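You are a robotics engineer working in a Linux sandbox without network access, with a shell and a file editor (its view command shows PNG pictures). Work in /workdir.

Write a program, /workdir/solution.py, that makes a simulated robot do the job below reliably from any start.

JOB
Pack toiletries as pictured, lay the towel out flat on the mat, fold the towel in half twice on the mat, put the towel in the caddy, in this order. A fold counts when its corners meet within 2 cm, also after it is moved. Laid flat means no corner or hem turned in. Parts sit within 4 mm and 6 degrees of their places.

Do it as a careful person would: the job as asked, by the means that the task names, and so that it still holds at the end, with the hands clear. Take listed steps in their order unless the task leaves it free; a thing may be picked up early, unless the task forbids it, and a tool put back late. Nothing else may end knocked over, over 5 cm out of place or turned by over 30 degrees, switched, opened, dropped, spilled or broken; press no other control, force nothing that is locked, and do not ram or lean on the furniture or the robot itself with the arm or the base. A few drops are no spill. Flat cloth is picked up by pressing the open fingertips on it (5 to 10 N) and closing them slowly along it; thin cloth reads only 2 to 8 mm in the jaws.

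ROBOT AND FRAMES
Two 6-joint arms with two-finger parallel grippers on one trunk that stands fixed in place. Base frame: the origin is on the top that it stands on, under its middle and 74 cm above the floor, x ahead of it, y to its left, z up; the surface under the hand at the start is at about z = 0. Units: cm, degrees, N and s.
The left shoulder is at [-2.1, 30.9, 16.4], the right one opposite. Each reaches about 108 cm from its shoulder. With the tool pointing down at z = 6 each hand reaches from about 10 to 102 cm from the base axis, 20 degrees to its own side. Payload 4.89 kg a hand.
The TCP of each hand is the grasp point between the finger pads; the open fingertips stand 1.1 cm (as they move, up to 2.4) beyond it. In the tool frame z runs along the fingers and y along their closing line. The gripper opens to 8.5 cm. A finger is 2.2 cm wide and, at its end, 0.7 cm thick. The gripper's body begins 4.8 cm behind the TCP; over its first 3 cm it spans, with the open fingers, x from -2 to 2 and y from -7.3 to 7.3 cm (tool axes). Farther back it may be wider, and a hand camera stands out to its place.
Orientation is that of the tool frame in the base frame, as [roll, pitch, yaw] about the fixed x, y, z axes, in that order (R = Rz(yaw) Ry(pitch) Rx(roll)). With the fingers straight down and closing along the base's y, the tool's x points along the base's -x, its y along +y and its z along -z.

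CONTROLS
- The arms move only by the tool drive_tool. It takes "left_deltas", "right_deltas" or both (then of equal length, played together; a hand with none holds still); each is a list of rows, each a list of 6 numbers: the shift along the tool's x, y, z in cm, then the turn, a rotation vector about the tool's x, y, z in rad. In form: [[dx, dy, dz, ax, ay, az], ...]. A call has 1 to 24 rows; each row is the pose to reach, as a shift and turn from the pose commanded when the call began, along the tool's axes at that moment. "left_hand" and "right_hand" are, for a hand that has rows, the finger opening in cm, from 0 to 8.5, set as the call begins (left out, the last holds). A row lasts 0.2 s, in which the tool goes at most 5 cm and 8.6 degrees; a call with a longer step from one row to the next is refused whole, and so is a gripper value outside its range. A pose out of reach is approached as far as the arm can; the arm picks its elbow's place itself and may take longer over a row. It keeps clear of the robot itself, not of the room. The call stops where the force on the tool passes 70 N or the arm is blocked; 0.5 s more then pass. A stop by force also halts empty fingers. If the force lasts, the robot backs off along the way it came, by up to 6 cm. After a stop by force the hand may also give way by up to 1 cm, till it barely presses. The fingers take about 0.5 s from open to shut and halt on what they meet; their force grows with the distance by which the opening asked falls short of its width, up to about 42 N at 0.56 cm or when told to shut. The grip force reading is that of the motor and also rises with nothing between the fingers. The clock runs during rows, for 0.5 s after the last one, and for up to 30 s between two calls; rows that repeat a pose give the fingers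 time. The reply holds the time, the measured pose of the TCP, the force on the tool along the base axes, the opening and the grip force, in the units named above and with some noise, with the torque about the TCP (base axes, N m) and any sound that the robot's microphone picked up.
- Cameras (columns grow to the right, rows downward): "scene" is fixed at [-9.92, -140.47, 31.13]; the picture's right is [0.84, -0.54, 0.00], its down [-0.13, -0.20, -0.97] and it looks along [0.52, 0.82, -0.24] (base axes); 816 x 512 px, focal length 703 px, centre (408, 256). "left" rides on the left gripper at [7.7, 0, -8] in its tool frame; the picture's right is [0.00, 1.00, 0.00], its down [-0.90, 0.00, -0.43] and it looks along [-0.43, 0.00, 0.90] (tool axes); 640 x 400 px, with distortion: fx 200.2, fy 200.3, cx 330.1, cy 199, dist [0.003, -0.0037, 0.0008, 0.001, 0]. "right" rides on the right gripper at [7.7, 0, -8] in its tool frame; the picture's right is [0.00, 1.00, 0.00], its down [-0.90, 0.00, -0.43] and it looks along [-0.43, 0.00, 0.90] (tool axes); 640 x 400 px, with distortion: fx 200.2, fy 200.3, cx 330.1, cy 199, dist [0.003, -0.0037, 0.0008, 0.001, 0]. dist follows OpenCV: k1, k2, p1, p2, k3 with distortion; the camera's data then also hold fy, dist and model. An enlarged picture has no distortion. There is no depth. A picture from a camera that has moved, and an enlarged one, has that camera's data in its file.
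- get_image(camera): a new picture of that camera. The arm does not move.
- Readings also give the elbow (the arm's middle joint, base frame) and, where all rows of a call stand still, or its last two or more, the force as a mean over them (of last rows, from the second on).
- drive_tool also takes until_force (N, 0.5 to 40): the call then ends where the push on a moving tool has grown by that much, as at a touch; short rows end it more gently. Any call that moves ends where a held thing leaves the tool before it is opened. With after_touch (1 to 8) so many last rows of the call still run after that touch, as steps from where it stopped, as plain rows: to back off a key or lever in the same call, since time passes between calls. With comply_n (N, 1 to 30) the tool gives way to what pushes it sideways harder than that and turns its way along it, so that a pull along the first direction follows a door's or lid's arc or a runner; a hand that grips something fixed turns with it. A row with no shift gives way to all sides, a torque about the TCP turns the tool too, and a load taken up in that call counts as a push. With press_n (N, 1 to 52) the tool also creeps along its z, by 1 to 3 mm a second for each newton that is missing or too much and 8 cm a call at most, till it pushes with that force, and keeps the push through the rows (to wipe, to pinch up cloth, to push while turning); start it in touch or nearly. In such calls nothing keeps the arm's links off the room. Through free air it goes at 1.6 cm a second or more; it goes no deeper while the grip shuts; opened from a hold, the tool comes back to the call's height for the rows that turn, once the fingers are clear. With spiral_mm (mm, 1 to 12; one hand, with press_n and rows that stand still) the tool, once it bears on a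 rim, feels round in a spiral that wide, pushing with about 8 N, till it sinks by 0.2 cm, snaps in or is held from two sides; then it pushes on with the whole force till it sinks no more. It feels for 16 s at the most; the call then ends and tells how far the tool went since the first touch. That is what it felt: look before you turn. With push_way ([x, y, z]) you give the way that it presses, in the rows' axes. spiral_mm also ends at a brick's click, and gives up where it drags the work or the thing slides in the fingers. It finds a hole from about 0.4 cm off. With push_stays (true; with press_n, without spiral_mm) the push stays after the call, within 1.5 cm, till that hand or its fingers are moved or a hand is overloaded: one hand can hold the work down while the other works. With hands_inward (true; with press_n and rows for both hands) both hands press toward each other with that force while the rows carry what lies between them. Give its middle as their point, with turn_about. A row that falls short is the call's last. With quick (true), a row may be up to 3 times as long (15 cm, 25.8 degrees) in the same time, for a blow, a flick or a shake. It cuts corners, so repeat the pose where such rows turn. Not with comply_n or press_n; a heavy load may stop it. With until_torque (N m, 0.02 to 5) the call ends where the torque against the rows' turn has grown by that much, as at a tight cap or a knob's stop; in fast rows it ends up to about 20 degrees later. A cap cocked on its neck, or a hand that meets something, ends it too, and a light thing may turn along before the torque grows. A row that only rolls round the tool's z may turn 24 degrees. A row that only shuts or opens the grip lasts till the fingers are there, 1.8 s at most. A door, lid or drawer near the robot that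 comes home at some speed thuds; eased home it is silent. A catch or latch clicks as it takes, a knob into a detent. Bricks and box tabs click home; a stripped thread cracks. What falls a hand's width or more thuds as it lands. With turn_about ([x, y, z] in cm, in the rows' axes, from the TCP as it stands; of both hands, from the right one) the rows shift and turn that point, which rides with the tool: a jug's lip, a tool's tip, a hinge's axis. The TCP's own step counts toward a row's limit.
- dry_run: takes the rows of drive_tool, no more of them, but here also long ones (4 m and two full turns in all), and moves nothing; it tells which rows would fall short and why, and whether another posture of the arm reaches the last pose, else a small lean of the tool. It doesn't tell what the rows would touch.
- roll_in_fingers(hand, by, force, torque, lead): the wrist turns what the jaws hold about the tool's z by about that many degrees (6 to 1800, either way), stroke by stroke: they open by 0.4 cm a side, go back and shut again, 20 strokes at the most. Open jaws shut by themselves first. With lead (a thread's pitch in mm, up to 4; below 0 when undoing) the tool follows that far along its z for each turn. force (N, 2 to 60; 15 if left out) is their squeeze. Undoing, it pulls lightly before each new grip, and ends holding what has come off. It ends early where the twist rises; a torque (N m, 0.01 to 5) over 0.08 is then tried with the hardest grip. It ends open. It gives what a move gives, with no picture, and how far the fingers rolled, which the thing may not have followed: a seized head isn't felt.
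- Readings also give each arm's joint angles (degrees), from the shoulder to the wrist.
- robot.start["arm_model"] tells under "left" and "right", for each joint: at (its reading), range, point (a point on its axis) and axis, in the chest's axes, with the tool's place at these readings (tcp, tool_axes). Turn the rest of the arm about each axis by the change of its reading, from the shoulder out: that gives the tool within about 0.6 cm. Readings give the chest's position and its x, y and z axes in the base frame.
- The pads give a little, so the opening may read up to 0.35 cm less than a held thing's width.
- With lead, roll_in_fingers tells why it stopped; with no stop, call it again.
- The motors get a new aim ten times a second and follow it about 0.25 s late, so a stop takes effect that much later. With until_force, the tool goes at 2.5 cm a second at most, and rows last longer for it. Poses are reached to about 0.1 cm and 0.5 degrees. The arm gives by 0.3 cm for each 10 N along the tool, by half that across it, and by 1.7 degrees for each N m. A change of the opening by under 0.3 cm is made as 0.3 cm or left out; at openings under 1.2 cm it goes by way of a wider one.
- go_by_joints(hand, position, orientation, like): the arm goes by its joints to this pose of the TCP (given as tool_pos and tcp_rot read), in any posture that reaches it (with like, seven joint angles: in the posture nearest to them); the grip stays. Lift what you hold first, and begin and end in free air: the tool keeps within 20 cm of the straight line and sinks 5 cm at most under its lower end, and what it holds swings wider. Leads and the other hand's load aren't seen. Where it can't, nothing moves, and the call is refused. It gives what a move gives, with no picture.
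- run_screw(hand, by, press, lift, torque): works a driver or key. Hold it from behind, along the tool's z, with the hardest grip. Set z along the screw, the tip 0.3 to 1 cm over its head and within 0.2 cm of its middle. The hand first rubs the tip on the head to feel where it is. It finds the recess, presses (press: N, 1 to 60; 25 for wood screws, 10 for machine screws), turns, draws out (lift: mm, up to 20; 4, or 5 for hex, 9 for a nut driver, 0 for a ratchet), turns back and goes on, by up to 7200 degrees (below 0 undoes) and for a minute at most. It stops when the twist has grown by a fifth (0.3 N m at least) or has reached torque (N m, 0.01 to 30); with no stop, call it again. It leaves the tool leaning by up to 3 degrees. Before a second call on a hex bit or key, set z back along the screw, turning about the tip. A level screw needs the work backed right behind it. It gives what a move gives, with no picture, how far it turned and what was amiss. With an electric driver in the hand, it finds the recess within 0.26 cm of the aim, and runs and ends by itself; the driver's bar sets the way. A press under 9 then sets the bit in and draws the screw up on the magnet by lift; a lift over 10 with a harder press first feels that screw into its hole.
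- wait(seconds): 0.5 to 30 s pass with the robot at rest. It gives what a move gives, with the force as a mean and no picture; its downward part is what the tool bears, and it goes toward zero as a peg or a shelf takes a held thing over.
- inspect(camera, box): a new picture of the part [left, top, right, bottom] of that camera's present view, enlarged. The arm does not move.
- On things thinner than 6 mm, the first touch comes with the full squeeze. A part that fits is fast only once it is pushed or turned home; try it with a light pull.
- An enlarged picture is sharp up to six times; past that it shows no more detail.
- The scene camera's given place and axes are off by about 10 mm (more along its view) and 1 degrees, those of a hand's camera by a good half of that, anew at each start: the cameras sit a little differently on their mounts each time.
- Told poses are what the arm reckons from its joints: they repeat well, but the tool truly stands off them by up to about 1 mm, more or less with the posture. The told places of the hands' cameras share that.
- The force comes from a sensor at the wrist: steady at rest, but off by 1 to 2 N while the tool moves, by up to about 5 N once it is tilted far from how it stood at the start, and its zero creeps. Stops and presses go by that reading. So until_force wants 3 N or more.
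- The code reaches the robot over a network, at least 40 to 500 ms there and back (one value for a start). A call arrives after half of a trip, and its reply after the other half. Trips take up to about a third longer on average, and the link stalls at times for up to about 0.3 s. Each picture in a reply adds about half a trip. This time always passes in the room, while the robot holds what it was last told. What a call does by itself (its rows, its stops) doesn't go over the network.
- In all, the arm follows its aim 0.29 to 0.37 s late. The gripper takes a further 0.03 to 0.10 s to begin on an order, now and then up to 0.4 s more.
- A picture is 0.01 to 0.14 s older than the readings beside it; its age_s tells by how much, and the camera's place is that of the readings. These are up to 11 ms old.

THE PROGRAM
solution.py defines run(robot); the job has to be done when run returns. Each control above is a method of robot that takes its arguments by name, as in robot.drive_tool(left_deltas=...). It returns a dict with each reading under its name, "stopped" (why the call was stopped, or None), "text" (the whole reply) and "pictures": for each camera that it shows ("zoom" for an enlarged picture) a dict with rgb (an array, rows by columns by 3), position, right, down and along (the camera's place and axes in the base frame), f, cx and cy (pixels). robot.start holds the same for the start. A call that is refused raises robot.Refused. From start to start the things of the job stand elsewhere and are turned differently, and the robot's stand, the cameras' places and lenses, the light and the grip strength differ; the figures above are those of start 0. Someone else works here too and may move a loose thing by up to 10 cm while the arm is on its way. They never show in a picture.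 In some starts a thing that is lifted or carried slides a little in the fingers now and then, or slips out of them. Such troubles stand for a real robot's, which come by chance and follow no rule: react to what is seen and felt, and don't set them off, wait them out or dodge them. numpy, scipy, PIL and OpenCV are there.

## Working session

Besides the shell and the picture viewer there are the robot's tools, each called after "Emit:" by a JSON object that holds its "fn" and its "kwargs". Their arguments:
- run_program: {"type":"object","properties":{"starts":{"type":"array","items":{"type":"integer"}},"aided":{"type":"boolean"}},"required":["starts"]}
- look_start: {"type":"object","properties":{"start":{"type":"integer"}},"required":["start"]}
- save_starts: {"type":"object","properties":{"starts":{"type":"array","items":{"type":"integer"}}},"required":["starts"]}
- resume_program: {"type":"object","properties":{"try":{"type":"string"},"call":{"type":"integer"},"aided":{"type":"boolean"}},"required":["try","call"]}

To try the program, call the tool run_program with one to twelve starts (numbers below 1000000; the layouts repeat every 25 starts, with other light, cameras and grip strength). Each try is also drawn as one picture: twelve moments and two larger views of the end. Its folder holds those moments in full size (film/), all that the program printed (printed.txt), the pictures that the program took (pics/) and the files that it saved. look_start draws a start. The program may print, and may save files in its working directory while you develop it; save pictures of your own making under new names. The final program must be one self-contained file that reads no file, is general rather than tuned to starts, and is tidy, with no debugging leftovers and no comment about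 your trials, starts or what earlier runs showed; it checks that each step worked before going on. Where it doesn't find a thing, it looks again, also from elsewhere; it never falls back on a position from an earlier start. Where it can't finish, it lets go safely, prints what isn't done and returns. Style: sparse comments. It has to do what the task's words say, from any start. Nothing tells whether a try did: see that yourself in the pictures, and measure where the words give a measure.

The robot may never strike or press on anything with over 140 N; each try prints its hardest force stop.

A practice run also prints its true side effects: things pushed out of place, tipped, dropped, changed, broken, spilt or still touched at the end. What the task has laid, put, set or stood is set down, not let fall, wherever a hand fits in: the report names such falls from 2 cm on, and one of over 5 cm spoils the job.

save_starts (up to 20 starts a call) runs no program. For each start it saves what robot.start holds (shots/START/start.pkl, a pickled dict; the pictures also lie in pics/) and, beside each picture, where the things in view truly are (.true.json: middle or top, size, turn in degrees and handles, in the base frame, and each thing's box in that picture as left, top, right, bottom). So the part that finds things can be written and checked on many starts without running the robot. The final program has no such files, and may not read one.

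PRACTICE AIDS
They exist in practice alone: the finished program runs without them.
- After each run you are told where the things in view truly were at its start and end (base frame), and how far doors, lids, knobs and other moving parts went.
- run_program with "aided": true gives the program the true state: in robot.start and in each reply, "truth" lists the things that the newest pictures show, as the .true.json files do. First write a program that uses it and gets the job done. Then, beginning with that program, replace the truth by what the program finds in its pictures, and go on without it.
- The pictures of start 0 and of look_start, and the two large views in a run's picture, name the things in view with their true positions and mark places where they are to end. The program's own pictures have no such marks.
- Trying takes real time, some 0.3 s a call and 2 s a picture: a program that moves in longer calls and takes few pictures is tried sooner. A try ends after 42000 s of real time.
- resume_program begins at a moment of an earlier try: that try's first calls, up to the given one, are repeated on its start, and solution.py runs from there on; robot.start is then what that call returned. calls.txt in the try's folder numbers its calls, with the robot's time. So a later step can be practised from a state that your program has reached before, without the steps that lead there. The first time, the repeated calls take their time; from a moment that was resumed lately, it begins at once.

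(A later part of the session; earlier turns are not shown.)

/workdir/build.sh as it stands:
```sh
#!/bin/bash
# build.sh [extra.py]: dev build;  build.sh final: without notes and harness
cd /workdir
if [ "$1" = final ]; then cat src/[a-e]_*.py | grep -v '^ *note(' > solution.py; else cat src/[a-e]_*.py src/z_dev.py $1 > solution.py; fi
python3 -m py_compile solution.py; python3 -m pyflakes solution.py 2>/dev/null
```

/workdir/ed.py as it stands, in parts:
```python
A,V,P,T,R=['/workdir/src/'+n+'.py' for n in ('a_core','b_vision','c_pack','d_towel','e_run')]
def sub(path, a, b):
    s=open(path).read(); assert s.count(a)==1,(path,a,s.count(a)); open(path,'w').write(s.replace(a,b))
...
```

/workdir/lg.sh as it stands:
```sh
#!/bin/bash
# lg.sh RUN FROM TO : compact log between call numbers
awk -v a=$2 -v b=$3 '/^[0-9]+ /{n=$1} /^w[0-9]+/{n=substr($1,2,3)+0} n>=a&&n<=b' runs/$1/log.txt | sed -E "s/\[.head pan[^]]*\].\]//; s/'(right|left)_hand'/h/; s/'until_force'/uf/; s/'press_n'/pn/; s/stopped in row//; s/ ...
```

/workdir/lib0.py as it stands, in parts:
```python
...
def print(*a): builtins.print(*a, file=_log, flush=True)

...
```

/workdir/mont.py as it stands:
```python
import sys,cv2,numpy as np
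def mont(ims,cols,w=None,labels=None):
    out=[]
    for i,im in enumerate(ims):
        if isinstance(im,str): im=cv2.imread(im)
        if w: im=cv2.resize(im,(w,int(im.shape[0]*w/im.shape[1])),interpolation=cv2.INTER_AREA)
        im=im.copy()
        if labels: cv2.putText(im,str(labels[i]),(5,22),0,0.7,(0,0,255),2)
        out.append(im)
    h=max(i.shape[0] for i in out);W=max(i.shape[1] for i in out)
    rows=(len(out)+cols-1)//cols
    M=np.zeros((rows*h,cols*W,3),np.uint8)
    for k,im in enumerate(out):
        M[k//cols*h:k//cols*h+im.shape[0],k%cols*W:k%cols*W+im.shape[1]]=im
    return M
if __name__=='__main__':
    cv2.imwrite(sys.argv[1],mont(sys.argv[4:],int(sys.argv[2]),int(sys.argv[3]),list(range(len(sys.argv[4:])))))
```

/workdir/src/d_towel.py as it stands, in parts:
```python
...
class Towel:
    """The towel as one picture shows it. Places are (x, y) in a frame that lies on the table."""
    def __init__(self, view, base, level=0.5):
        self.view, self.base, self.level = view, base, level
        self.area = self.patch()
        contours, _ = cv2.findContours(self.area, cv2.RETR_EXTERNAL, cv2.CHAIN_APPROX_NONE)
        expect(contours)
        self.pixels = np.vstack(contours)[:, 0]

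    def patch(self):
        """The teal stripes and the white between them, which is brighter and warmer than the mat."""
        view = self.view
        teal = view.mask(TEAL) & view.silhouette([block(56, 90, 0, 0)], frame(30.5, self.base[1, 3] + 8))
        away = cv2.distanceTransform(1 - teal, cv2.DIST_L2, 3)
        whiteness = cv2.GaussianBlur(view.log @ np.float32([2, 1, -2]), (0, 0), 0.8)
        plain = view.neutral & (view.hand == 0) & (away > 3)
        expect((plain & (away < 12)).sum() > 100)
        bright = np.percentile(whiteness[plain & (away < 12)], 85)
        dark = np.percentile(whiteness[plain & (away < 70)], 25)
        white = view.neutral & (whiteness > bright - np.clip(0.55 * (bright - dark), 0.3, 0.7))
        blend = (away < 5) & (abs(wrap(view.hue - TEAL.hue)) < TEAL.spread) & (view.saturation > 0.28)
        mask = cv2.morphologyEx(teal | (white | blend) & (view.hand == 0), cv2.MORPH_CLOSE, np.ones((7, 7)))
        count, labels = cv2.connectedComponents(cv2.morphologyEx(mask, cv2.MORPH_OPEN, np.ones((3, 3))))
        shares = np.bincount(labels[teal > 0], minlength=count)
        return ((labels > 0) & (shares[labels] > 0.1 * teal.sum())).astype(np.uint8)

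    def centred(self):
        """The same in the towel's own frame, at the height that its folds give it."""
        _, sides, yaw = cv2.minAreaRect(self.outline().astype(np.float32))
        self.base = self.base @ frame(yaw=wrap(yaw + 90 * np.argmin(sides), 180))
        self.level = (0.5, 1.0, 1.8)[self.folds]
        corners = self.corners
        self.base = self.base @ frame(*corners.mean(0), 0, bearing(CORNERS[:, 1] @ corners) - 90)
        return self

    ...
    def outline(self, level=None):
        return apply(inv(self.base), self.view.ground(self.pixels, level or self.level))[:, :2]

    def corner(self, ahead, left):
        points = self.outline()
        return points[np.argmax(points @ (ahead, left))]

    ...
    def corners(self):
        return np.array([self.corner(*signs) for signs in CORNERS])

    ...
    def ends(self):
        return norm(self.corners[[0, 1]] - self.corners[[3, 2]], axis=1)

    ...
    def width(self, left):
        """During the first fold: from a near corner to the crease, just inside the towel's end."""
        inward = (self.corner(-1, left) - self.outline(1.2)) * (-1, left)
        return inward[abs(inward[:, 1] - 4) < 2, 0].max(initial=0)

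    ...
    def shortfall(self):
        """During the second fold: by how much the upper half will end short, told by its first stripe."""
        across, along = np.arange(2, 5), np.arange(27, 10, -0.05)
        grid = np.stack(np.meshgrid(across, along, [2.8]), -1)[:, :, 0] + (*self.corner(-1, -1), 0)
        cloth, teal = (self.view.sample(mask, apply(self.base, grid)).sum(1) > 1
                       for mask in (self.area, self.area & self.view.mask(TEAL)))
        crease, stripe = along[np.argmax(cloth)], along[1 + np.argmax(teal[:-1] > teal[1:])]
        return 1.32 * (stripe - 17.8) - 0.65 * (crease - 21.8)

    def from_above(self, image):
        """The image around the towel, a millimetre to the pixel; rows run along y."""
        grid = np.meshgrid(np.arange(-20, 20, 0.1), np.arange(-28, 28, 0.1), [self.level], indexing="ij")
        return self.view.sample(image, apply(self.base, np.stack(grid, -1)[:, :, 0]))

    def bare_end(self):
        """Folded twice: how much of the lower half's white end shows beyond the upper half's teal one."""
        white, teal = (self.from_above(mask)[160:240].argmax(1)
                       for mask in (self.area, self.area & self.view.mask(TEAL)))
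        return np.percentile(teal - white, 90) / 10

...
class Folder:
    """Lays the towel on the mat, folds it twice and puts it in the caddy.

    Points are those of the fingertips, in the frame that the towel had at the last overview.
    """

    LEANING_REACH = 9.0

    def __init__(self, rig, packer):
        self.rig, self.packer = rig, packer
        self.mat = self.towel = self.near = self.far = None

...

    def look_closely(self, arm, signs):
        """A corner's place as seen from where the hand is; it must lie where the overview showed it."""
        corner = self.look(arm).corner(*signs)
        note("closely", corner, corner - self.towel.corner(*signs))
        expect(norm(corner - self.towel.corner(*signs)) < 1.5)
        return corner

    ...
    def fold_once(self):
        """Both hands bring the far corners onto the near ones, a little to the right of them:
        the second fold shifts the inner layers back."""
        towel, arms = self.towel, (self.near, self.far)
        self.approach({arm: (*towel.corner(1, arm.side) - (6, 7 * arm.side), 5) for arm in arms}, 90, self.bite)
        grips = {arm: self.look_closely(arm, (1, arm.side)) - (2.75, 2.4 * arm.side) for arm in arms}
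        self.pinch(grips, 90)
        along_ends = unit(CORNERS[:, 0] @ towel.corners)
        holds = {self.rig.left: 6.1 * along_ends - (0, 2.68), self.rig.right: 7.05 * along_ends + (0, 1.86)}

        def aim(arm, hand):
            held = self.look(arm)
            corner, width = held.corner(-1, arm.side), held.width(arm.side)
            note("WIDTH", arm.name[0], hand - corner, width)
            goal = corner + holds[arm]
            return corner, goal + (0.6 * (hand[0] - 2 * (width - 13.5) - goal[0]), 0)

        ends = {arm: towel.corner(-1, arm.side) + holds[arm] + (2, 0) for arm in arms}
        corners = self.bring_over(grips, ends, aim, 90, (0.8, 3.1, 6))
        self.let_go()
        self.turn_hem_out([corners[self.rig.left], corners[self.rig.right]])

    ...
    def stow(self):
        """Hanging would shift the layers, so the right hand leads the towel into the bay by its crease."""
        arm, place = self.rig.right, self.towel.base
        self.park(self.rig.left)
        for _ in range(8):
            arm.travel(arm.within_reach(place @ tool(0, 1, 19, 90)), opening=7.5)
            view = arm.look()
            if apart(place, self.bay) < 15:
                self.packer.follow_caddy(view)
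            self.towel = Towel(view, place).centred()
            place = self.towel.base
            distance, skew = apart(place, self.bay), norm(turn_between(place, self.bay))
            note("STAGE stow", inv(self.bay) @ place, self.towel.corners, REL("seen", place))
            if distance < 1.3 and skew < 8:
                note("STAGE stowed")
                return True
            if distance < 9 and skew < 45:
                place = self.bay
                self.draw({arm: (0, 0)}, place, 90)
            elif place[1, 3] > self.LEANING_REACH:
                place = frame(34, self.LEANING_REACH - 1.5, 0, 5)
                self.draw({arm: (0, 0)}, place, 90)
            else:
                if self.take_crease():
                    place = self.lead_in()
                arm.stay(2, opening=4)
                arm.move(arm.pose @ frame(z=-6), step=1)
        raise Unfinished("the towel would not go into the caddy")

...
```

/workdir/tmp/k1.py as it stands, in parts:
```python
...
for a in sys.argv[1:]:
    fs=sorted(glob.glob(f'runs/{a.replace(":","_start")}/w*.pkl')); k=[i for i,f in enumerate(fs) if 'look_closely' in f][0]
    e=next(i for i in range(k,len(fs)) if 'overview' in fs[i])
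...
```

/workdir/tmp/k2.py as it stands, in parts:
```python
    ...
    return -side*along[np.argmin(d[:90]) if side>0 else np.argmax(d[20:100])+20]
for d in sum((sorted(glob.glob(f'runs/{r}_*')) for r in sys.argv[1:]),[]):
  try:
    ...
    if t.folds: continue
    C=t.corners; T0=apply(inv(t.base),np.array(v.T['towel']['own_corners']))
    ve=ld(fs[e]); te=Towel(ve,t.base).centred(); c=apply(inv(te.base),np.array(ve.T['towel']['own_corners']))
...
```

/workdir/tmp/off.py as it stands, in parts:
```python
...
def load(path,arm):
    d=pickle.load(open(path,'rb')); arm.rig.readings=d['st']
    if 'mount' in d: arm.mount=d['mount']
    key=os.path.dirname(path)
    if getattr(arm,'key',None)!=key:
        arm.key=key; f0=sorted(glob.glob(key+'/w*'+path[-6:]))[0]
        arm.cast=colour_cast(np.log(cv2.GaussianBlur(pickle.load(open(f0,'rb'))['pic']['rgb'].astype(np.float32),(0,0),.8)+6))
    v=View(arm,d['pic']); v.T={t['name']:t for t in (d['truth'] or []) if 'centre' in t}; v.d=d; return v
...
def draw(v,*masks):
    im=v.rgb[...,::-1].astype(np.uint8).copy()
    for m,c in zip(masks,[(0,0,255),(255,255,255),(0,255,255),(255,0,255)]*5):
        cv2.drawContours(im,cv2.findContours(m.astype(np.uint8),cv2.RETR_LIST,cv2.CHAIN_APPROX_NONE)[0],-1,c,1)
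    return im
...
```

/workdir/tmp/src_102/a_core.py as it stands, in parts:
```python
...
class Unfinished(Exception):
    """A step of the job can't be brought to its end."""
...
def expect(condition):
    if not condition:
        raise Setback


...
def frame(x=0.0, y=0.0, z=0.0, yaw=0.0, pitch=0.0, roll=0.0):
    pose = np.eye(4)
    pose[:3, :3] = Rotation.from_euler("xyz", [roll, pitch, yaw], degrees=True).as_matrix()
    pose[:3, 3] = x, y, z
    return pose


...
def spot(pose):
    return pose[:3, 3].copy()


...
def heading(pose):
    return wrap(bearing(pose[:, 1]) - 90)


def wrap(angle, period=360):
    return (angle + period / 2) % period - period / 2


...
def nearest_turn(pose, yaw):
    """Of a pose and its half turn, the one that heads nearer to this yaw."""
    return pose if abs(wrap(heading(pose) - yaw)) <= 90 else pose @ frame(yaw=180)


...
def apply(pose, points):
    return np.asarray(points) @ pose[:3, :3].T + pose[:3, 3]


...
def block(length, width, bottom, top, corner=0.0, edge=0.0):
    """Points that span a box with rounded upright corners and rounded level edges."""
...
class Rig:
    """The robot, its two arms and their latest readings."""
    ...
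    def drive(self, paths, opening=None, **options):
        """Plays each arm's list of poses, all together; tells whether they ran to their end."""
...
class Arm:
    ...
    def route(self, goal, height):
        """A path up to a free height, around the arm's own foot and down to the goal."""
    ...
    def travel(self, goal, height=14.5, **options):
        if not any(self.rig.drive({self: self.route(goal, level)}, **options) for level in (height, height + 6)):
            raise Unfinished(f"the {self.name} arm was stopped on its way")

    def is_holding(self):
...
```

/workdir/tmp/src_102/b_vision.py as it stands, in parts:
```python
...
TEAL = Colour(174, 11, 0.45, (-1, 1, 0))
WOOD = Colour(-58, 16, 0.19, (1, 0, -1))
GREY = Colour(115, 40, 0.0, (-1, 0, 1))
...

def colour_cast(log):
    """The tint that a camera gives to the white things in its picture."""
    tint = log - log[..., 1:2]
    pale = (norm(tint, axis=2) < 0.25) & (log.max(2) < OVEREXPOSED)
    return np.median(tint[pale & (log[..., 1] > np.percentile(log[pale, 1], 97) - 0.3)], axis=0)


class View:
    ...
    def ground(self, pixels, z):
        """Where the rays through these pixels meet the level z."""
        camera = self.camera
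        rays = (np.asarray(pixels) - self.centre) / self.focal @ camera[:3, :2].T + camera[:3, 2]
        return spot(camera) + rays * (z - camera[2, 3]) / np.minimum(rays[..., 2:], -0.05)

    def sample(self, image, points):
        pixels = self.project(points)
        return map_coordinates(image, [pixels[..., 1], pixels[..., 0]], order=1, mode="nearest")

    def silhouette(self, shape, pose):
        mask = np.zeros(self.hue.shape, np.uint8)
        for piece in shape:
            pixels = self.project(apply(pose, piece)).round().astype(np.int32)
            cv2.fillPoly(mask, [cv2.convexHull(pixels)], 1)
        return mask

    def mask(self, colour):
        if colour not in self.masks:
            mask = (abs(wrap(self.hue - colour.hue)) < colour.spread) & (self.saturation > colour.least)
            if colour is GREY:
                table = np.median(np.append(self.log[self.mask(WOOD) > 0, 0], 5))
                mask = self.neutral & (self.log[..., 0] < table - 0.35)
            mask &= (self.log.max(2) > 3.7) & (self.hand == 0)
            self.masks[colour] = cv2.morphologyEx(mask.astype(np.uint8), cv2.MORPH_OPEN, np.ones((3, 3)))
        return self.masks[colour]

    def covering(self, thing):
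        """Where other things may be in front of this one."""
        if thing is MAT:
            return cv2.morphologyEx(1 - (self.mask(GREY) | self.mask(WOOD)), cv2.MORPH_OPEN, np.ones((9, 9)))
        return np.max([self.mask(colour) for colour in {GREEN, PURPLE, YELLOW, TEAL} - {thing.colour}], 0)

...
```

View /workdir/tmp/m.jpg

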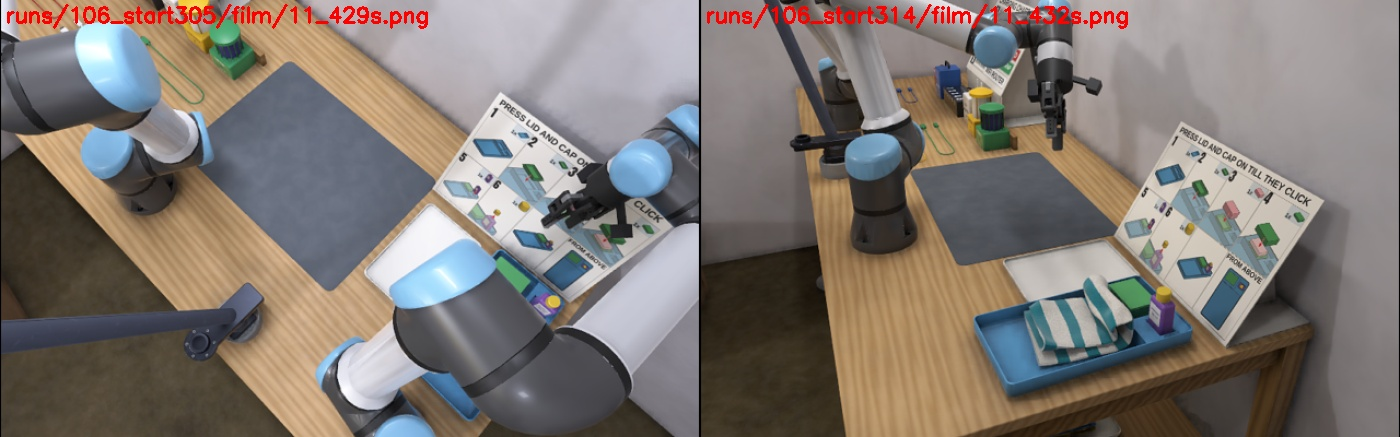

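```bash
cd /workdir && cat > tmp/k3.py <<'E'
import sys,re
exec(open('/workdir/tmp/off.py').read())
rig=Rig(Fake); ims=[]; names=[]
for s in sys.argv[3:]:
    fs=sorted(glob.glob(f'runs/{sys.argv[1]}_start{s}/w*.pkl')); k=max(i for i,f in enumerate(fs) if 'lead_in' in f)
    for f in fs[k+1:k+1+int(sys.argv[2])]:
        v=load(f,rig.right); t=Towel(v,frame(*v.T['towel']['centre'][:2]))
        ims.append(draw(v,t.area)); names.append(f.split('start')[1][:-4]+' top %.1f'%v.T['towel']['top_z'])
cv2.imwrite('/workdir/tmp/m.jpg',mont(ims,3,560,names))
E
python3 tmp/k3.py 106 1 305 314 300 302 306 310 312 315 309; grep -h "STAGE stow " runs/106*/log.txt | cut -c1-150
```

```text
  # STAGE stow [-50.63  10.33   0.    91.94] [[ -7.1   11.31] [ -6.67 -10.5 ] [  6.67 -11.06] [  7.1   10.24]] 
  # STAGE stow [-1.95  5.01  0.   -5.91] [[ -7.55  10.18] [ -7.13  -9.87] [  7.13 -10.55] [  7.55  10.24]] 
  # STAGE stow [ 0.81  0.52  0.   -0.52] [[ -6.6   10.8 ] [ -7.04 -10.38] [  7.04 -10.26] [  6.6    9.85]] 
  # STAGE stow [-51.71   9.73   0.    90.61] [[ -7.06  11.47] [ -6.61 -10.55] [  6.61 -11.06] [  7.06  10.15]] 
  # STAGE stow [-1.54  5.72  0.   -8.94] [[ -7.67  10.87] [ -7.06  -9.76] [  7.06 -11.06] [  7.67   9.95]] 
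  # STAGE stow [ 0.98  0.56  0.   -2.16] [[ -6.43  10.9 ] [ -7.14 -10.43] [  7.14  -9.99] [  6.43   9.52]] 
  # STAGE stow [-50.43   2.06   0.    91.01] [[ -6.96  11.14] [ -6.49 -10.53] [  6.49 -10.91] [  6.96  10.3 ]] 
  # STAGE stow [-1.95  5.57  0.   -3.76] [[ -8.33  11.89] [ -6.5   -9.75] [  6.5  -11.74] [  8.33   9.59]] 
  # STAGE stow [ 1.19 -0.1   0.   -1.66] [[ -6.96  10.8 ] [ -6.79 -10.42] [  6.79  -9.91] [  6.96   9.53]] 
  # STAGE stow [-50.87   3.81   0.    93.23] [[ -7.02  11.18] [ -6.71 -10.48] [  6.71 -10.95] [  7.02  10.25]] 
  # STAGE stow [-49.32   2.     0.    94.94] [[ -7.01  11.2 ] [ -6.69 -10.57] [  6.69 -10.8 ] [  7.01  10.18]] 
  # STAGE stow [-5.8  20.21  0.    6.53] [[-12.29  26.01] [ -7.54 -23.88] [  7.54 -27.82] [ 12.29  25.69]] 
  # STAGE stow [-50.39   6.85   0.    91.84] [[ -6.92  11.18] [ -6.76 -10.36] [  6.76 -10.93] [  6.92  10.12]] 
  # STAGE stow [-1.76  5.58  0.   -7.16] [[ -8.04   9.33] [ -6.39  -8.07] [  6.39 -11.39] [  8.04  10.12]] 
  # STAGE stow [ 1.36  1.04  0.   -5.29] [[ -7.09  10.42] [ -6.67  -9.95] [  6.67 -10.31] [  7.09   9.84]] 
  # STAGE stow [ 0.24  0.07  0.   -1.37] [[ -7.13  10.58] [ -6.69 -10.16] [  6.69 -10.11] [  7.13   9.69]] 
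  # STAGE stow [-52.38   5.04   0.    92.12] [[ -6.92  11.35] [ -6.66 -10.49] [  6.66 -11.03] [  6.92  10.17]] 
  # STAGE stow [-1.76  4.62  0.   -5.67] [[ -7.13  10.21] [ -7.3  -10.12] [  7.3  -10.19] [  7.13  10.09]] 
  # STAGE stow [0.53 0.51 0.   2.05] [[ -6.9   10.55] [ -7.07 -10.16] [  7.07  -9.97] [  6.9    9.58]] 
  # STAGE stow [-52.54   3.78   0.    99.14] [[ -7.01  11.22] [ -5.96 -10.85] [  5.96 -10.82] [  7.01  10.45]] 
  # STAGE stow [-0.94  4.36  0.   -3.23] [[ -7.19  10.32] [ -5.79 -10.24] [  5.79 -10.53] [  7.19  10.46]] 
  # STAGE stow [ 0.29  0.29  0.   -2.18] [[ -6.86  11.2 ] [ -5.71 -10.77] [  5.71 -10.48] [  6.86  10.06]] 
  # STAGE stow [-52.9    6.14   0.    91.4 ] [[ -6.96  11.31] [ -6.72 -10.5 ] [  6.72 -11.05] [  6.96  10.24]] 
  # STAGE stow [-2.33  4.38  0.   -3.75] [[ -8.39   9.3 ] [ -7.14  -9.25] [  7.14 -10.28] [  7.91  10.72]] 
  # STAGE stow [ 1.11  0.89  0.   -0.36] [[ -6.83  10.64] [ -7.05 -10.29] [  7.05 -10.08] [  6.83   9.73]] 
  # STAGE stow [ 0.09  0.12  0.   -0.04] [[ -6.77  10.62] [ -7.06 -10.36] [  7.06  -9.98] [  6.77   9.72]] 
  # STAGE stow [-50.58   2.95   0.    94.45] [[ -7.07  11.26] [ -6.72 -10.55] [  6.72 -10.88] [  7.07  10.17]] 
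  # STAGE stow [-1.93  4.51  0.   -6.13] [[ -7.85  10.03] [ -7.16  -9.64] [  7.16 -10.65] [  7.85  10.26]] 
  # STAGE stow [0.73 0.56 0.   0.01] [[ -6.89  10.74] [ -7.07 -10.17] [  7.07 -10.11] [  6.89   9.54]] 
  # STAGE stow [-51.41   6.45   0.    89.73] [[ -7.07  11.4 ] [ -6.63 -10.59] [  6.63 -10.9 ] [  7.07  10.09]] 
  # STAGE stow [-49.42   4.51   0.    92.79] [[ -7.02  11.29] [ -6.64 -10.59] [  6.64 -10.81] [  7.02  10.11]] 
  # STAGE stow [-1.46  4.61  0.   -1.4 ] [[ -7.09  10.28] [ -7.07 -10.27] [  6.95  -9.84] [  7.09   9.71]] 
  # STAGE stow [ 0.18  0.07  0.   -0.2 ] [[ -6.89  10.46] [ -6.98 -10.27] [  6.98 -10.01] [  6.89   9.83]] 
  # STAGE stow [-50.17   8.03   0.    87.11] [[ -6.58  11.61] [ -7.03 -10.82] [  7.03 -10.95] [  6.58  10.15]] 
  # STAGE stow [-11.36   8.21   0.    78.51] [[-11.44  15.27] [ -9.98 -18.58] [  9.98 -16.53] [ 11.44  19.84]] 
  # STAGE stow [-52.7    7.18   0.    90.34] [[ -6.48  11.28] [ -7.28 -10.5 ] [  7.28 -10.91] [  6.48  10.13]] 
  # STAGE stow [-2.55  5.61  0.   -2.8 ] [[ -8.2   12.09] [ -6.97  -9.81] [  6.97 -10.93] [  8.2    8.64]] 
  # STAGE stow [ 1.18  0.29  0.   -3.19] [[ -6.44  10.65] [ -7.02 -10.4 ] [  7.02 -10.06] [  6.44   9.81]] 
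```

View /workdir/tmp/m.jpg

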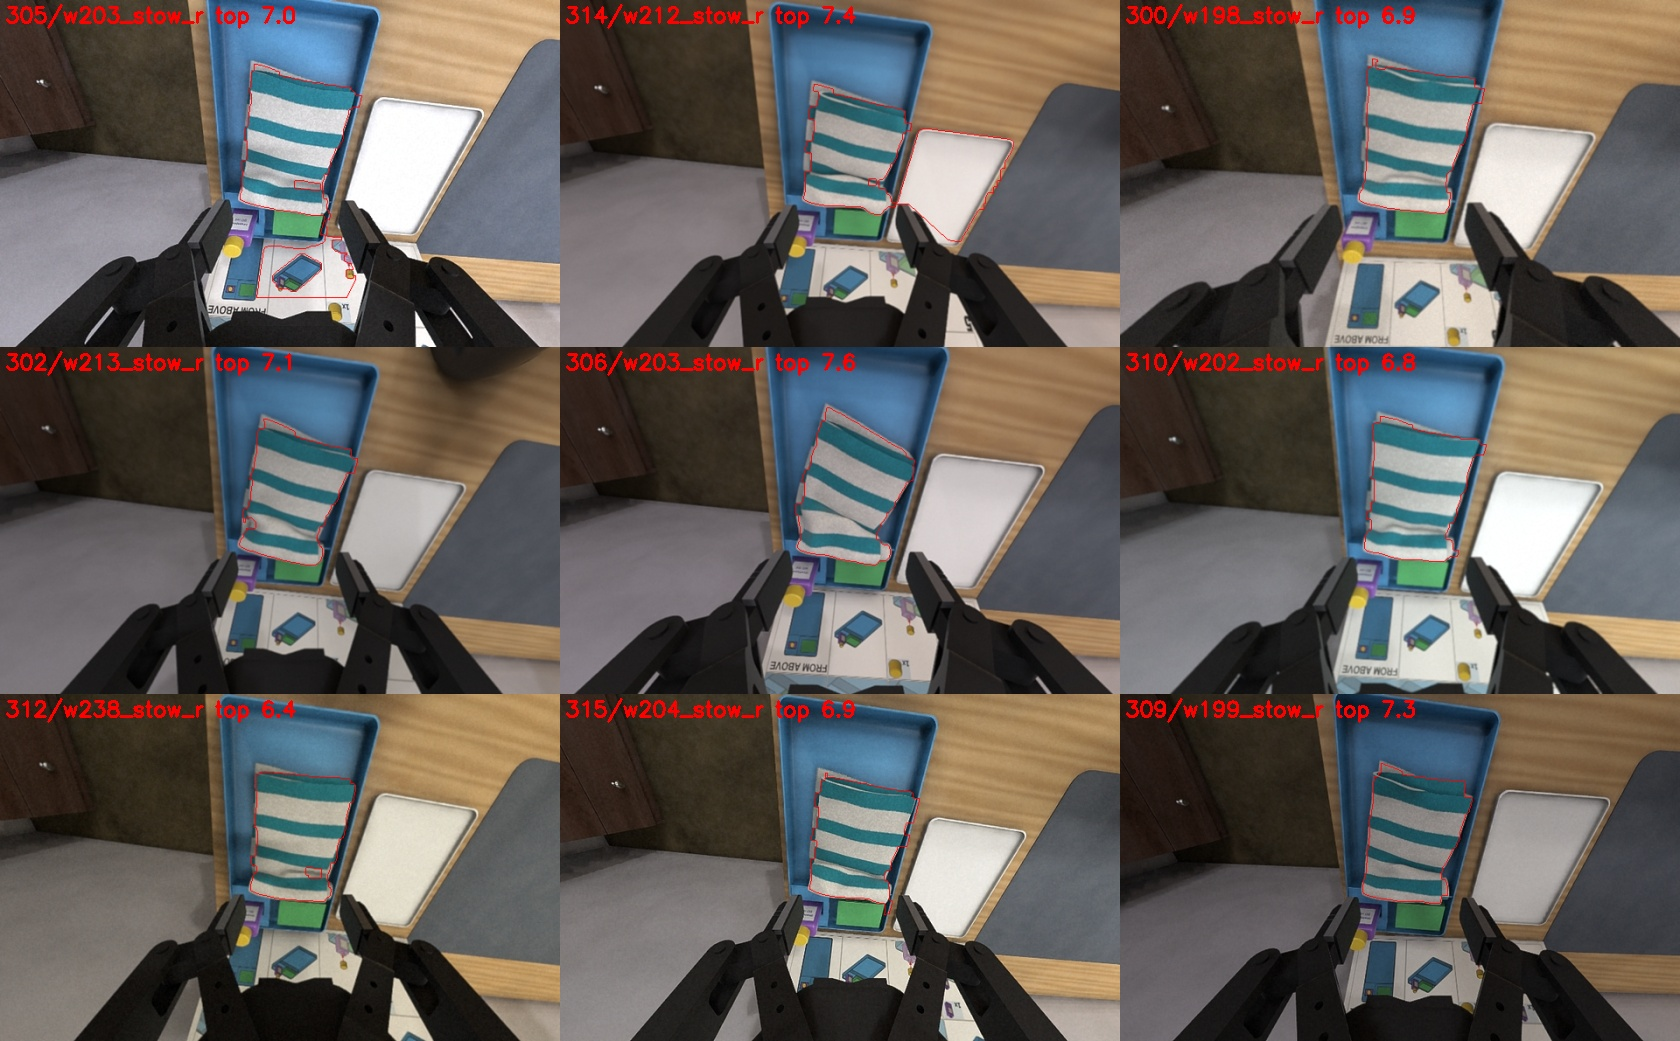

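```bash
cd /workdir && cat > tmp/k4.py <<'E'
import sys
exec(open('/workdir/tmp/off.py').read())
rig=Rig(Fake); ims=[]; names=[]
for a in sys.argv[1:]:
    fs=sorted(glob.glob(f'runs/{a.replace(":","_start")}/w*.pkl')); k=[i for i,f in enumerate(fs) if 'look_closely' in f][-1]
    e=next(i for i in range(k,len(fs)) if 'overview' in fs[i])
    for f in (fs[k],fs[e-1],fs[e],fs[e+1]):
        v=load(f,rig.left if f.endswith('l.pkl') else rig.right); c=np.array(v.T['towel']['own_corners']); c=(c[0]-(0,22,0) if f==fs[k] else c[1])*(1,1,0)
        g=np.stack(np.meshgrid(np.arange(17,-3,-.07),np.arange(25,-4,-.07),[1.6],indexing='ij'),-1)[:,:,0]+c
        ims.append(np.dstack([v.sample(v.rgb[...,k],g) for k in (2,1,0)]).astype(np.uint8).copy()); names.append(f.split('start')[1][:-4])
cv2.imwrite('/workdir/tmp/m.jpg',mont(ims,4,414,names))
E
python3 tmp/k4.py 106:309 106:300 106:314; ./lg.sh 106_start300 160 175 120 | grep "towel\|WIDTH\|pinch"; ./lg.sh 106_start311 172 187 120 | grep "towel\|WIDTH\|pinch"
```

```text
160 pinch r t=344.5 p=[36.53,-13.91,3.27] r=[179.9,0.3,178.8] F=[0.5,0.6,8.0] o=0.81 g=39.5 {pn: 7,h: 0.0} 
 = towel [[30.3,-11.6,0.4],[29.5,-50.9,0.4],[28.9,-51.1,1.4],[31.6,-9.9,1.5]] 3.5 0.46
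 = towel [[30.3,-11.7,0.4],[29.5,-50.9,0.4],[28.9,-51.1,1.4],[31.1,-10.2,1.4]] 3.8 0.46
 = towel [[30.6,-39.5,2.7],[29.5,-50.9,0.4],[28.9,-51.1,1.4],[30.7,-38.2,4.8]] 7.6 0.25
 # WIDTH [6.84 9.79] -1.33
 = towel [[30.5,-38.3,2.7],[29.5,-50.9,0.4],[28.9,-51.1,1.4],[30.6,-37.1,4.8]] 7.5 0.26
 # WIDTH [ 6.89 10.94] -0.76
 = towel [[30.6,-37.8,2.7],[29.5,-50.9,0.4],[28.9,-51.1,1.4],[30.6,-36.4,4.7]] 7.6 0.26
 # WIDTH [ 6.87 11.62] -0.63
 = towel [[30.6,-37.2,2.7],[29.5,-50.9,0.4],[28.9,-51.1,1.4],[30.6,-35.9,4.7]] 7.5 0.26
 # WIDTH [ 6.92 12.19] -0.30
 = towel [[30.6,-37.2,2.7],[29.5,-50.9,0.4],[28.9,-51.1,1.4],[30.6,-35.7,4.8]] 7.6 0.26
 = towel [[29.6,-37.1,2.9],[29.5,-50.9,0.4],[28.9,-51.1,1.3],[29.3,-38.0,3.9]] 4.7 0.27
 = towel [[29.1,-50.7,2.7],[29.5,-50.9,0.4],[28.9,-51.1,1.0],[29.2,-51.8,1.5]] 3.6 0.27
176 pinch l t=368.9 p=[35.96,35.62,3.36] r=[-178.9] F=[-1.1,-1.9,11.1] o=0.89 g=39.1 {pn: 7,h: 0.0} 
 = towel [[30.6,40.6,0.4],[29.5,-1.5,0.5],[29.3,-1.8,1.3],[30.9,40.5,1.1]] 3.3 0.49
 = towel [[30.5,40.5,0.4],[29.5,-1.5,0.5],[29.4,-1.8,1.3],[30.7,40.4,1.1]] 3.6 0.49
 = towel [[30.2,11.6,2.7],[29.5,-1.5,0.5],[29.4,-1.8,1.3],[30.4,12.3,4.3]] 7.2 0.27
 # WIDTH [ 6.58 10.06] -0.29
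 = towel [[30.2,11.7,2.7],[29.5,-1.5,0.5],[29.4,-1.8,1.3],[30.4,12.6,4.4]] 7.4 0.27
 = towel [[29.3,9.4,3.5],[29.5,-1.5,0.4],[29.3,-1.8,1.0],[29.6,-2.4,1.5]] 6.1 0.27
 = towel [[29.3,9.5,3.2],[29.5,-1.5,0.4],[29.3,-1.8,1.0],[29.6,-2.4,1.5]] 6.1 0.27
 = towel [[29.3,-1.3,2.8],[29.5,-1.5,0.4],[29.3,-1.8,1.0],[29.5,-2.4,1.6]] 3.3 0.27
```

View /workdir/tmp/m.jpg

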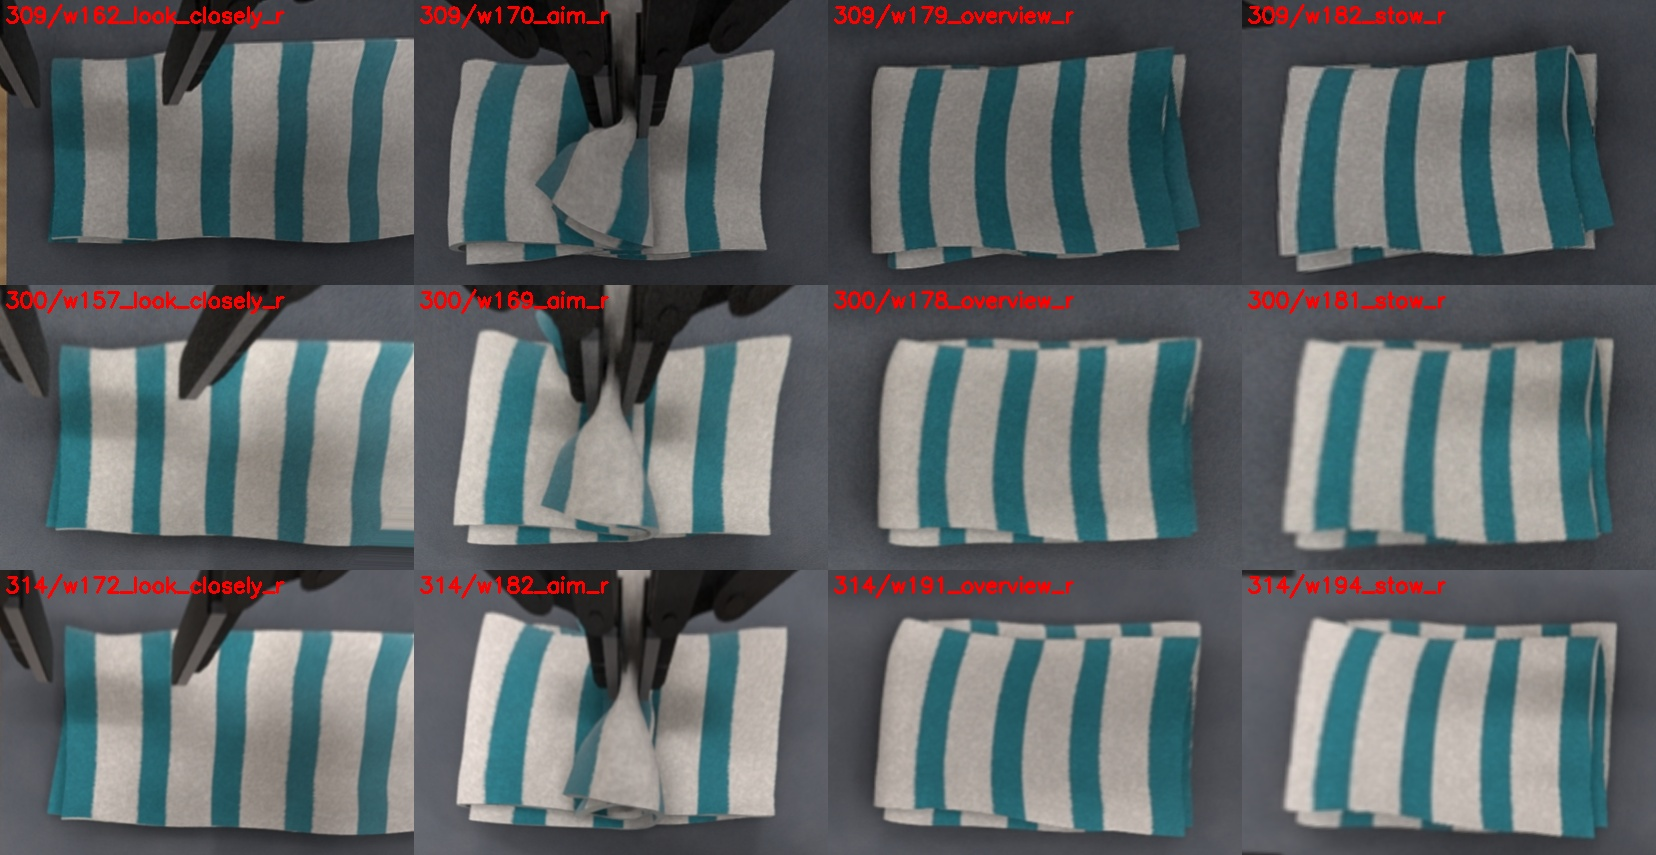

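```bash
cd /workdir && rm -rf tmp/src_106 && cp -r src tmp/src_106 && cat > tmp/e.py <<'E'
from ed import *
sub(T,"- (0, 2.68)","- (0, 2.83)")
sub(T,"(0, 1.86)}","(0, 1.76)}")
sub(T,"""        self.area = self.patch()
        contours, _ = cv2.findContours(self.area, cv2.RETR_EXTERNAL, cv2.CHAIN_APPROX_NONE)
        expect(contours)
        self.pixels = np.vstack(contours)[:, 0]
""","""        self.area = self.patch()
        self.stripes = self.area & view.mask(TEAL)
        expect(self.area.any())
""")
sub(T,"""        count, labels = cv2.connectedComponents(cv2.morphologyEx(mask, cv2.MORPH_OPEN, np.ones((3, 3))))
        shares = np.bincount(labels[teal > 0], minlength=count)
        return ((labels > 0) & (shares[labels] > 0.1 * teal.sum())).astype(np.uint8)
""","""        count, labels = cv2.connectedComponents(opened(mask, 15))
        shares = np.bincount(labels[teal > 0], minlength=count)
        core = ((labels > 0) & (shares[labels] > 0.1 * teal.sum())).astype(np.uint8)
        return opened(mask & cv2.dilate(core, np.ones((15, 15))), 3)
""")
sub(T,'''        """The same in the towel's own frame, at the height that its folds give it."""
        _, sides, yaw = cv2.minAreaRect(self.outline().astype(np.float32))
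        self.base = self.base @ frame(yaw=wrap(yaw + 90 * np.argmin(sides), 180))
''','''        """The same in the towel's own frame, without white things that lie next to it."""
        pixels = np.argwhere(opened(self.stripes, 7))[:, ::-1]
        expect(len(pixels) > 100)
        (x, y), sides, yaw = cv2.minAreaRect(self.view.ground(pixels, 0)[:, :2].astype(np.float32))
        self.base = nearest_turn(frame(x, y, 0, yaw + 90 * np.argmin(sides)), heading(self.base))
        self.area &= self.view.silhouette([block(min(sides) + 2.5, max(sides) + 10, 0, 0)], self.base)
''')
sub(T,"""        return apply(inv(self.base), self.view.ground(self.pixels, level or self.level))[:, :2]
""","""        contours, _ = cv2.findContours(self.area, cv2.RETR_EXTERNAL, cv2.CHAIN_APPROX_NONE)
        return apply(inv(self.base), self.view.ground(np.vstack(contours)[:, 0], level or self.level))[:, :2]
""")
sub(T,"""        cloth, teal = (self.view.sample(mask, apply(self.base, grid)).sum(1) > 1
                       for mask in (self.area, self.area & self.view.mask(TEAL)))
""","""        cloth, teal = (self.view.sample(mask, apply(self.base, grid)).sum(1) > 1 for mask in (self.area, self.stripes))
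""")
sub(T,"""        white, teal = (self.from_above(mask)[160:240].argmax(1)
                       for mask in (self.area, self.area & self.view.mask(TEAL)))
""","""        white, teal = (self.from_above(mask)[160:240].argmax(1) for mask in (self.area, self.stripes))
""")
sub(V,"cv2.morphologyEx(mask.astype(np.uint8), cv2.MORPH_OPEN, np.ones((3, 3)))","opened(mask.astype(np.uint8), 3)")
sub(V,"cv2.morphologyEx(1 - (self.mask(GREY) | self.mask(WOOD)), cv2.MORPH_OPEN, np.ones((9, 9)))","opened(1 - (self.mask(GREY) | self.mask(WOOD)), 9)")
sub(V,'''def colour_cast(log):''','''def opened(mask, size):
    """The mask without its parts that are thinner than this."""
    return cv2.morphologyEx(mask, cv2.MORPH_OPEN, np.ones((size, size)))


def colour_cast(log):''')
sub(A,"""        if not any(self.rig.drive({self: self.route(goal, level)}, **options) for level in (height, height + 6)):
            raise Unfinished(f"the {self.name} arm was stopped on its way")
""","""        for level in (height, height + 6):
            if self.rig.drive({self: self.route(goal, level)}, **options):
                return
            if "force" in str(self.rig.readings["stopped"]):
                break
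        raise Unfinished(f"the {self.name} arm was stopped on its way")
""")
sub(T,"""            place = self.towel.base
            distance, skew""","""            if self.towel.folds < 2:
                raise Unfinished("the towel has come unfolded")
            place = self.towel.base
            distance, skew""")
E
PYTHONPATH=. python3 tmp/e.py && ./build.sh && cat > tmp/k5.py <<'E'
import sys,multiprocessing as mp
exec(open('/workdir/tmp/off.py').read())
New=Towel; s=open('/workdir/tmp/src_106/d_towel.py').read(); exec(s[:s.index('def arc')]); Old=Towel
def one(d):
    rig=Rig(Fake); out=[]; worst={}
    for f in sorted(glob.glob(d+'/w*.pkl')):
        kind=f.split('/')[-1].split('_')[1]
        if not any(k in f for k in ('stow','overview','aim','closely')): continue
        try: v=load(f,rig.left if f.endswith('l.pkl') else rig.right)
        except Exception: continue
        if 'towel' not in v.T: continue
        if kind in ('stow','overview'):
            c=v.T['towel']['centre']; b=frame(*c[:2],0,-90 if kind=='stow' and abs(c[1]-v.T['caddy']['centre'][1])<10 else 0)
            o,n=Old(v,b).centred(),New(v,b).centred(); last=o
            e=norm(apply(o.base,np.c_[o.corners,[0]*4])-apply(n.base,np.c_[n.corners,[0]*4]),axis=1).max()
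            if kind=='stow': worst['ends']=max(worst.get('ends',0),n.ends.max())
            info=(n.corners.round(1).tolist(),(spot(n.base)[:2]-c[:2]).round(1))
        else:
            o,n=Old(v,last.base,last.level),New(v,last.base,last.level); s=v.arm.side
            g={('look',0):lambda t:t.corner(1,s),('look',1):lambda t:t.corner(-.4,1),('aim',0):lambda t:np.r_[t.corner(-1,s),t.width(s)],('aim',1):lambda t:np.r_[t.corner(-1,-1),t.shortfall()]}[kind,last.folds]
            e=abs(g(o)-g(n)).max(); info=(g(o),g(n))
        if e>.25: out.append(f'{f[5:-4]} {e:.2f} {info}')
    return '\n'.join(out+[f'{d} ends {worst["ends"]:.1f}']*(worst.get('ends',0)>15.5))
with mp.Pool(4) as p:
    for r in p.map(one,sum((sorted(glob.glob(f'runs/{r}_*')) for r in sys.argv[1:]),[])):
        if r: print(r)
E
nproc; time python3 tmp/k5.py 106 094 105
```

```text
2
python3.13: can't open file '/workdir/tmp/k5.py': [Errno 2] No such file or directory
real	0m0.012s
user	0m0.008s
sys	0m0.004s
```

```bash
cd /workdir && grep -c "opened(" solution.py; cat > tmp/k5.py <<'E'
import sys,multiprocessing as mp
exec(open('/workdir/tmp/off.py').read())
New=Towel; s=open('/workdir/tmp/src_106/d_towel.py').read(); exec(s[:s.index('def arc')]); Old=Towel
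def one(d):
    rig=Rig(Fake); out=[]; worst={}
    for f in sorted(glob.glob(d+'/w*.pkl')):
        kind=f.split('/')[-1].split('_')[1]
        if not any(k in f for k in ('stow','overview','aim','closely')): continue
        try: v=load(f,rig.left if f.endswith('l.pkl') else rig.right)
        except Exception: continue
        if 'towel' not in v.T: continue
        if kind in ('stow','overview'):
            c=v.T['towel']['centre']; b=frame(*c[:2],0,-90 if kind=='stow' and abs(c[1]-v.T['caddy']['centre'][1])<10 else 0)
            o,n=Old(v,b).centred(),New(v,b).centred(); last=o
            e=norm(apply(o.base,np.c_[o.corners,[0]*4])-apply(n.base,np.c_[n.corners,[0]*4]),axis=1).max()
            if kind=='stow': worst['ends']=max(worst.get('ends',0),n.ends.max())
            info=(n.corners.round(1).tolist(),(spot(n.base)[:2]-c[:2]).round(1))
        else:
            o,n=Old(v,last.base,last.level),New(v,last.base,last.level); s=v.arm.side
            g={('look',0):lambda t:t.corner(1,s),('look',1):lambda t:t.corner(-.4,1),('aim',0):lambda t:np.r_[t.corner(-1,s),t.width(s)],('aim',1):lambda t:np.r_[t.corner(-1,-1),t.shortfall()]}[kind,last.folds]
            e=abs(g(o)-g(n)).max(); info=(g(o),g(n))
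        if e>.25: out.append(f'{f[5:-4]} {e:.2f} {info}')
    return '\n'.join(out+[f'{d} ends {worst.get("ends",0):.1f}']*int(worst.get('ends',0)>15.5))
with mp.Pool(2) as p:
    for r in p.map(one,sum((sorted(glob.glob(f'runs/{r}_*')) for r in sys.argv[1:]),[])):
        if r: print(r)
E
time python3 tmp/k5.py 106 094 105
```

```text
6
106_start300/w198_stow_r 1.00 ([[-7.5, 10.0], [-7.4, -10.0], [7.4, -10.0], [7.5, 9.9]], array([0.7, 0.4]))
106_start304/w180_overview_l 0.51 ([[-6.8, 10.9], [-6.8, -10.6], [6.8, -10.3], [6.8, 10.0]], array([ 0.3, -0.2]))
106_start304/w200_stow_r 1.49 ([[-7.8, 11.0], [-6.5, -9.7], [6.5, -11.3], [7.8, 10.0]], array([0.6, 0.3]))
runs/106_start304 ends 15.6
106_start305/w203_stow_r 32.78 ([[-7.8, 10.8], [-7.4, -10.1], [7.4, -10.9], [7.8, 10.2]], array([0.6, 0.7]))
runs/106_start305 ends 15.6
106_start306/w203_stow_r 2.13 ([[-7.3, 10.1], [-6.4, -8.7], [6.4, -11.5], [7.3, 10.1]], array([0.6, 0.7]))
106_start307/w188_stow_r 0.37 ([[-6.8, 11.3], [-6.7, -10.5], [6.7, -11.1], [6.8, 10.3]], array([ 0.1, -0.2]))
106_start309/w125_overview_r 0.29 ([[-13.7, 22.5], [-13.8, -21.6], [13.8, -22.2], [13.7, 21.3]], array([-0.1,  0.3]))
106_start309/w179_overview_r 2.26 ([[-6.9, 10.9], [-5.9, -10.6], [5.9, -10.9], [6.9, 10.6]], array([ 0.3, -0.5]))
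106_start310/w202_stow_r 2.58 ([[-7.1, 10.1], [-7.2, -10.0], [7.2, -10.5], [7.6, 10.0]], array([0.5, 0.7]))
106_start311/w191_stow_r 0.35 ([[-6.9, 11.3], [-6.7, -10.6], [6.7, -11.0], [6.9, 10.3]], array([ 0.1, -0.2]))
runs/106_start311 ends 15.7
106_start314/w212_stow_r 35.90 ([[-7.4, 10.3], [-6.7, -8.9], [6.7, -10.5], [7.4, 9.0]], array([0.1, 0.2]))
106_start315/w204_stow_r 1.51 ([[-7.8, 11.0], [-7.0, -9.6], [7.0, -10.5], [7.8, 9.1]], array([0.5, 0.9]))
runs/106_start315 ends 15.7
094_start38/w197_stow_r 0.47 ([[-7.7, 10.6], [-6.4, -9.8], [6.4, -11.1], [7.7, 10.3]], array([0.3, 0.6]))
094_start39/w182_overview_r 0.98 ([[-6.9, 11.1], [-6.6, -10.5], [6.6, -10.8], [6.9, 10.2]], array([ 0.2, -0.2]))
094_start39/w210_stow_r 2.12 ([[-6.7, 10.6], [-7.1, -10.4], [7.1, -9.9], [6.7, 9.7]], array([ 0.7, -0.2]))
094_start40/w197_stow_r 2.01 ([[-7.7, 9.6], [-7.0, -9.0], [7.0, -11.1], [7.7, 10.5]], array([0.5, 0.9]))
runs/094_start43 ends 16.1
094_start45/w196_stow_r 1.51 ([[-7.6, 9.2], [-7.1, -9.0], [7.1, -11.2], [7.6, 11.0]], array([0.5, 0.8]))
094_start45/w203_stow_r 0.32 ([[-7.5, 10.5], [-6.1, -10.6], [6.1, -10.8], [7.5, 10.9]], array([-0.3, -0. ]))
094_start45/w210_stow_r 0.26 ([[-7.1, 10.9], [-6.1, -10.5], [6.1, -10.9], [7.1, 10.6]], array([-0.4,  0.1]))
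094_start48/w202_stow_r 0.64 ([[-7.8, 11.9], [-6.4, -10.3], [6.4, -11.4], [7.8, 9.9]], array([0.5, 0.5]))
runs/094_start48 ends 15.8
094_start52/w197_overview_r 1.38 ([[-6.8, 10.9], [-6.9, -10.3], [6.9, -10.1], [6.9, 9.7]], array([0.4, 0.1]))
094_start54/w191_stow_r 0.37 ([[-6.9, 11.1], [-6.7, -11.0], [6.7, -10.7], [6.9, 10.6]], array([ 0.3, -0.2]))
real	0m9.577s
user	0m17.550s
sys	0m0.591s
```

```bash
cd /workdir; ./build.sh; echo ok
```

```text
ok
```

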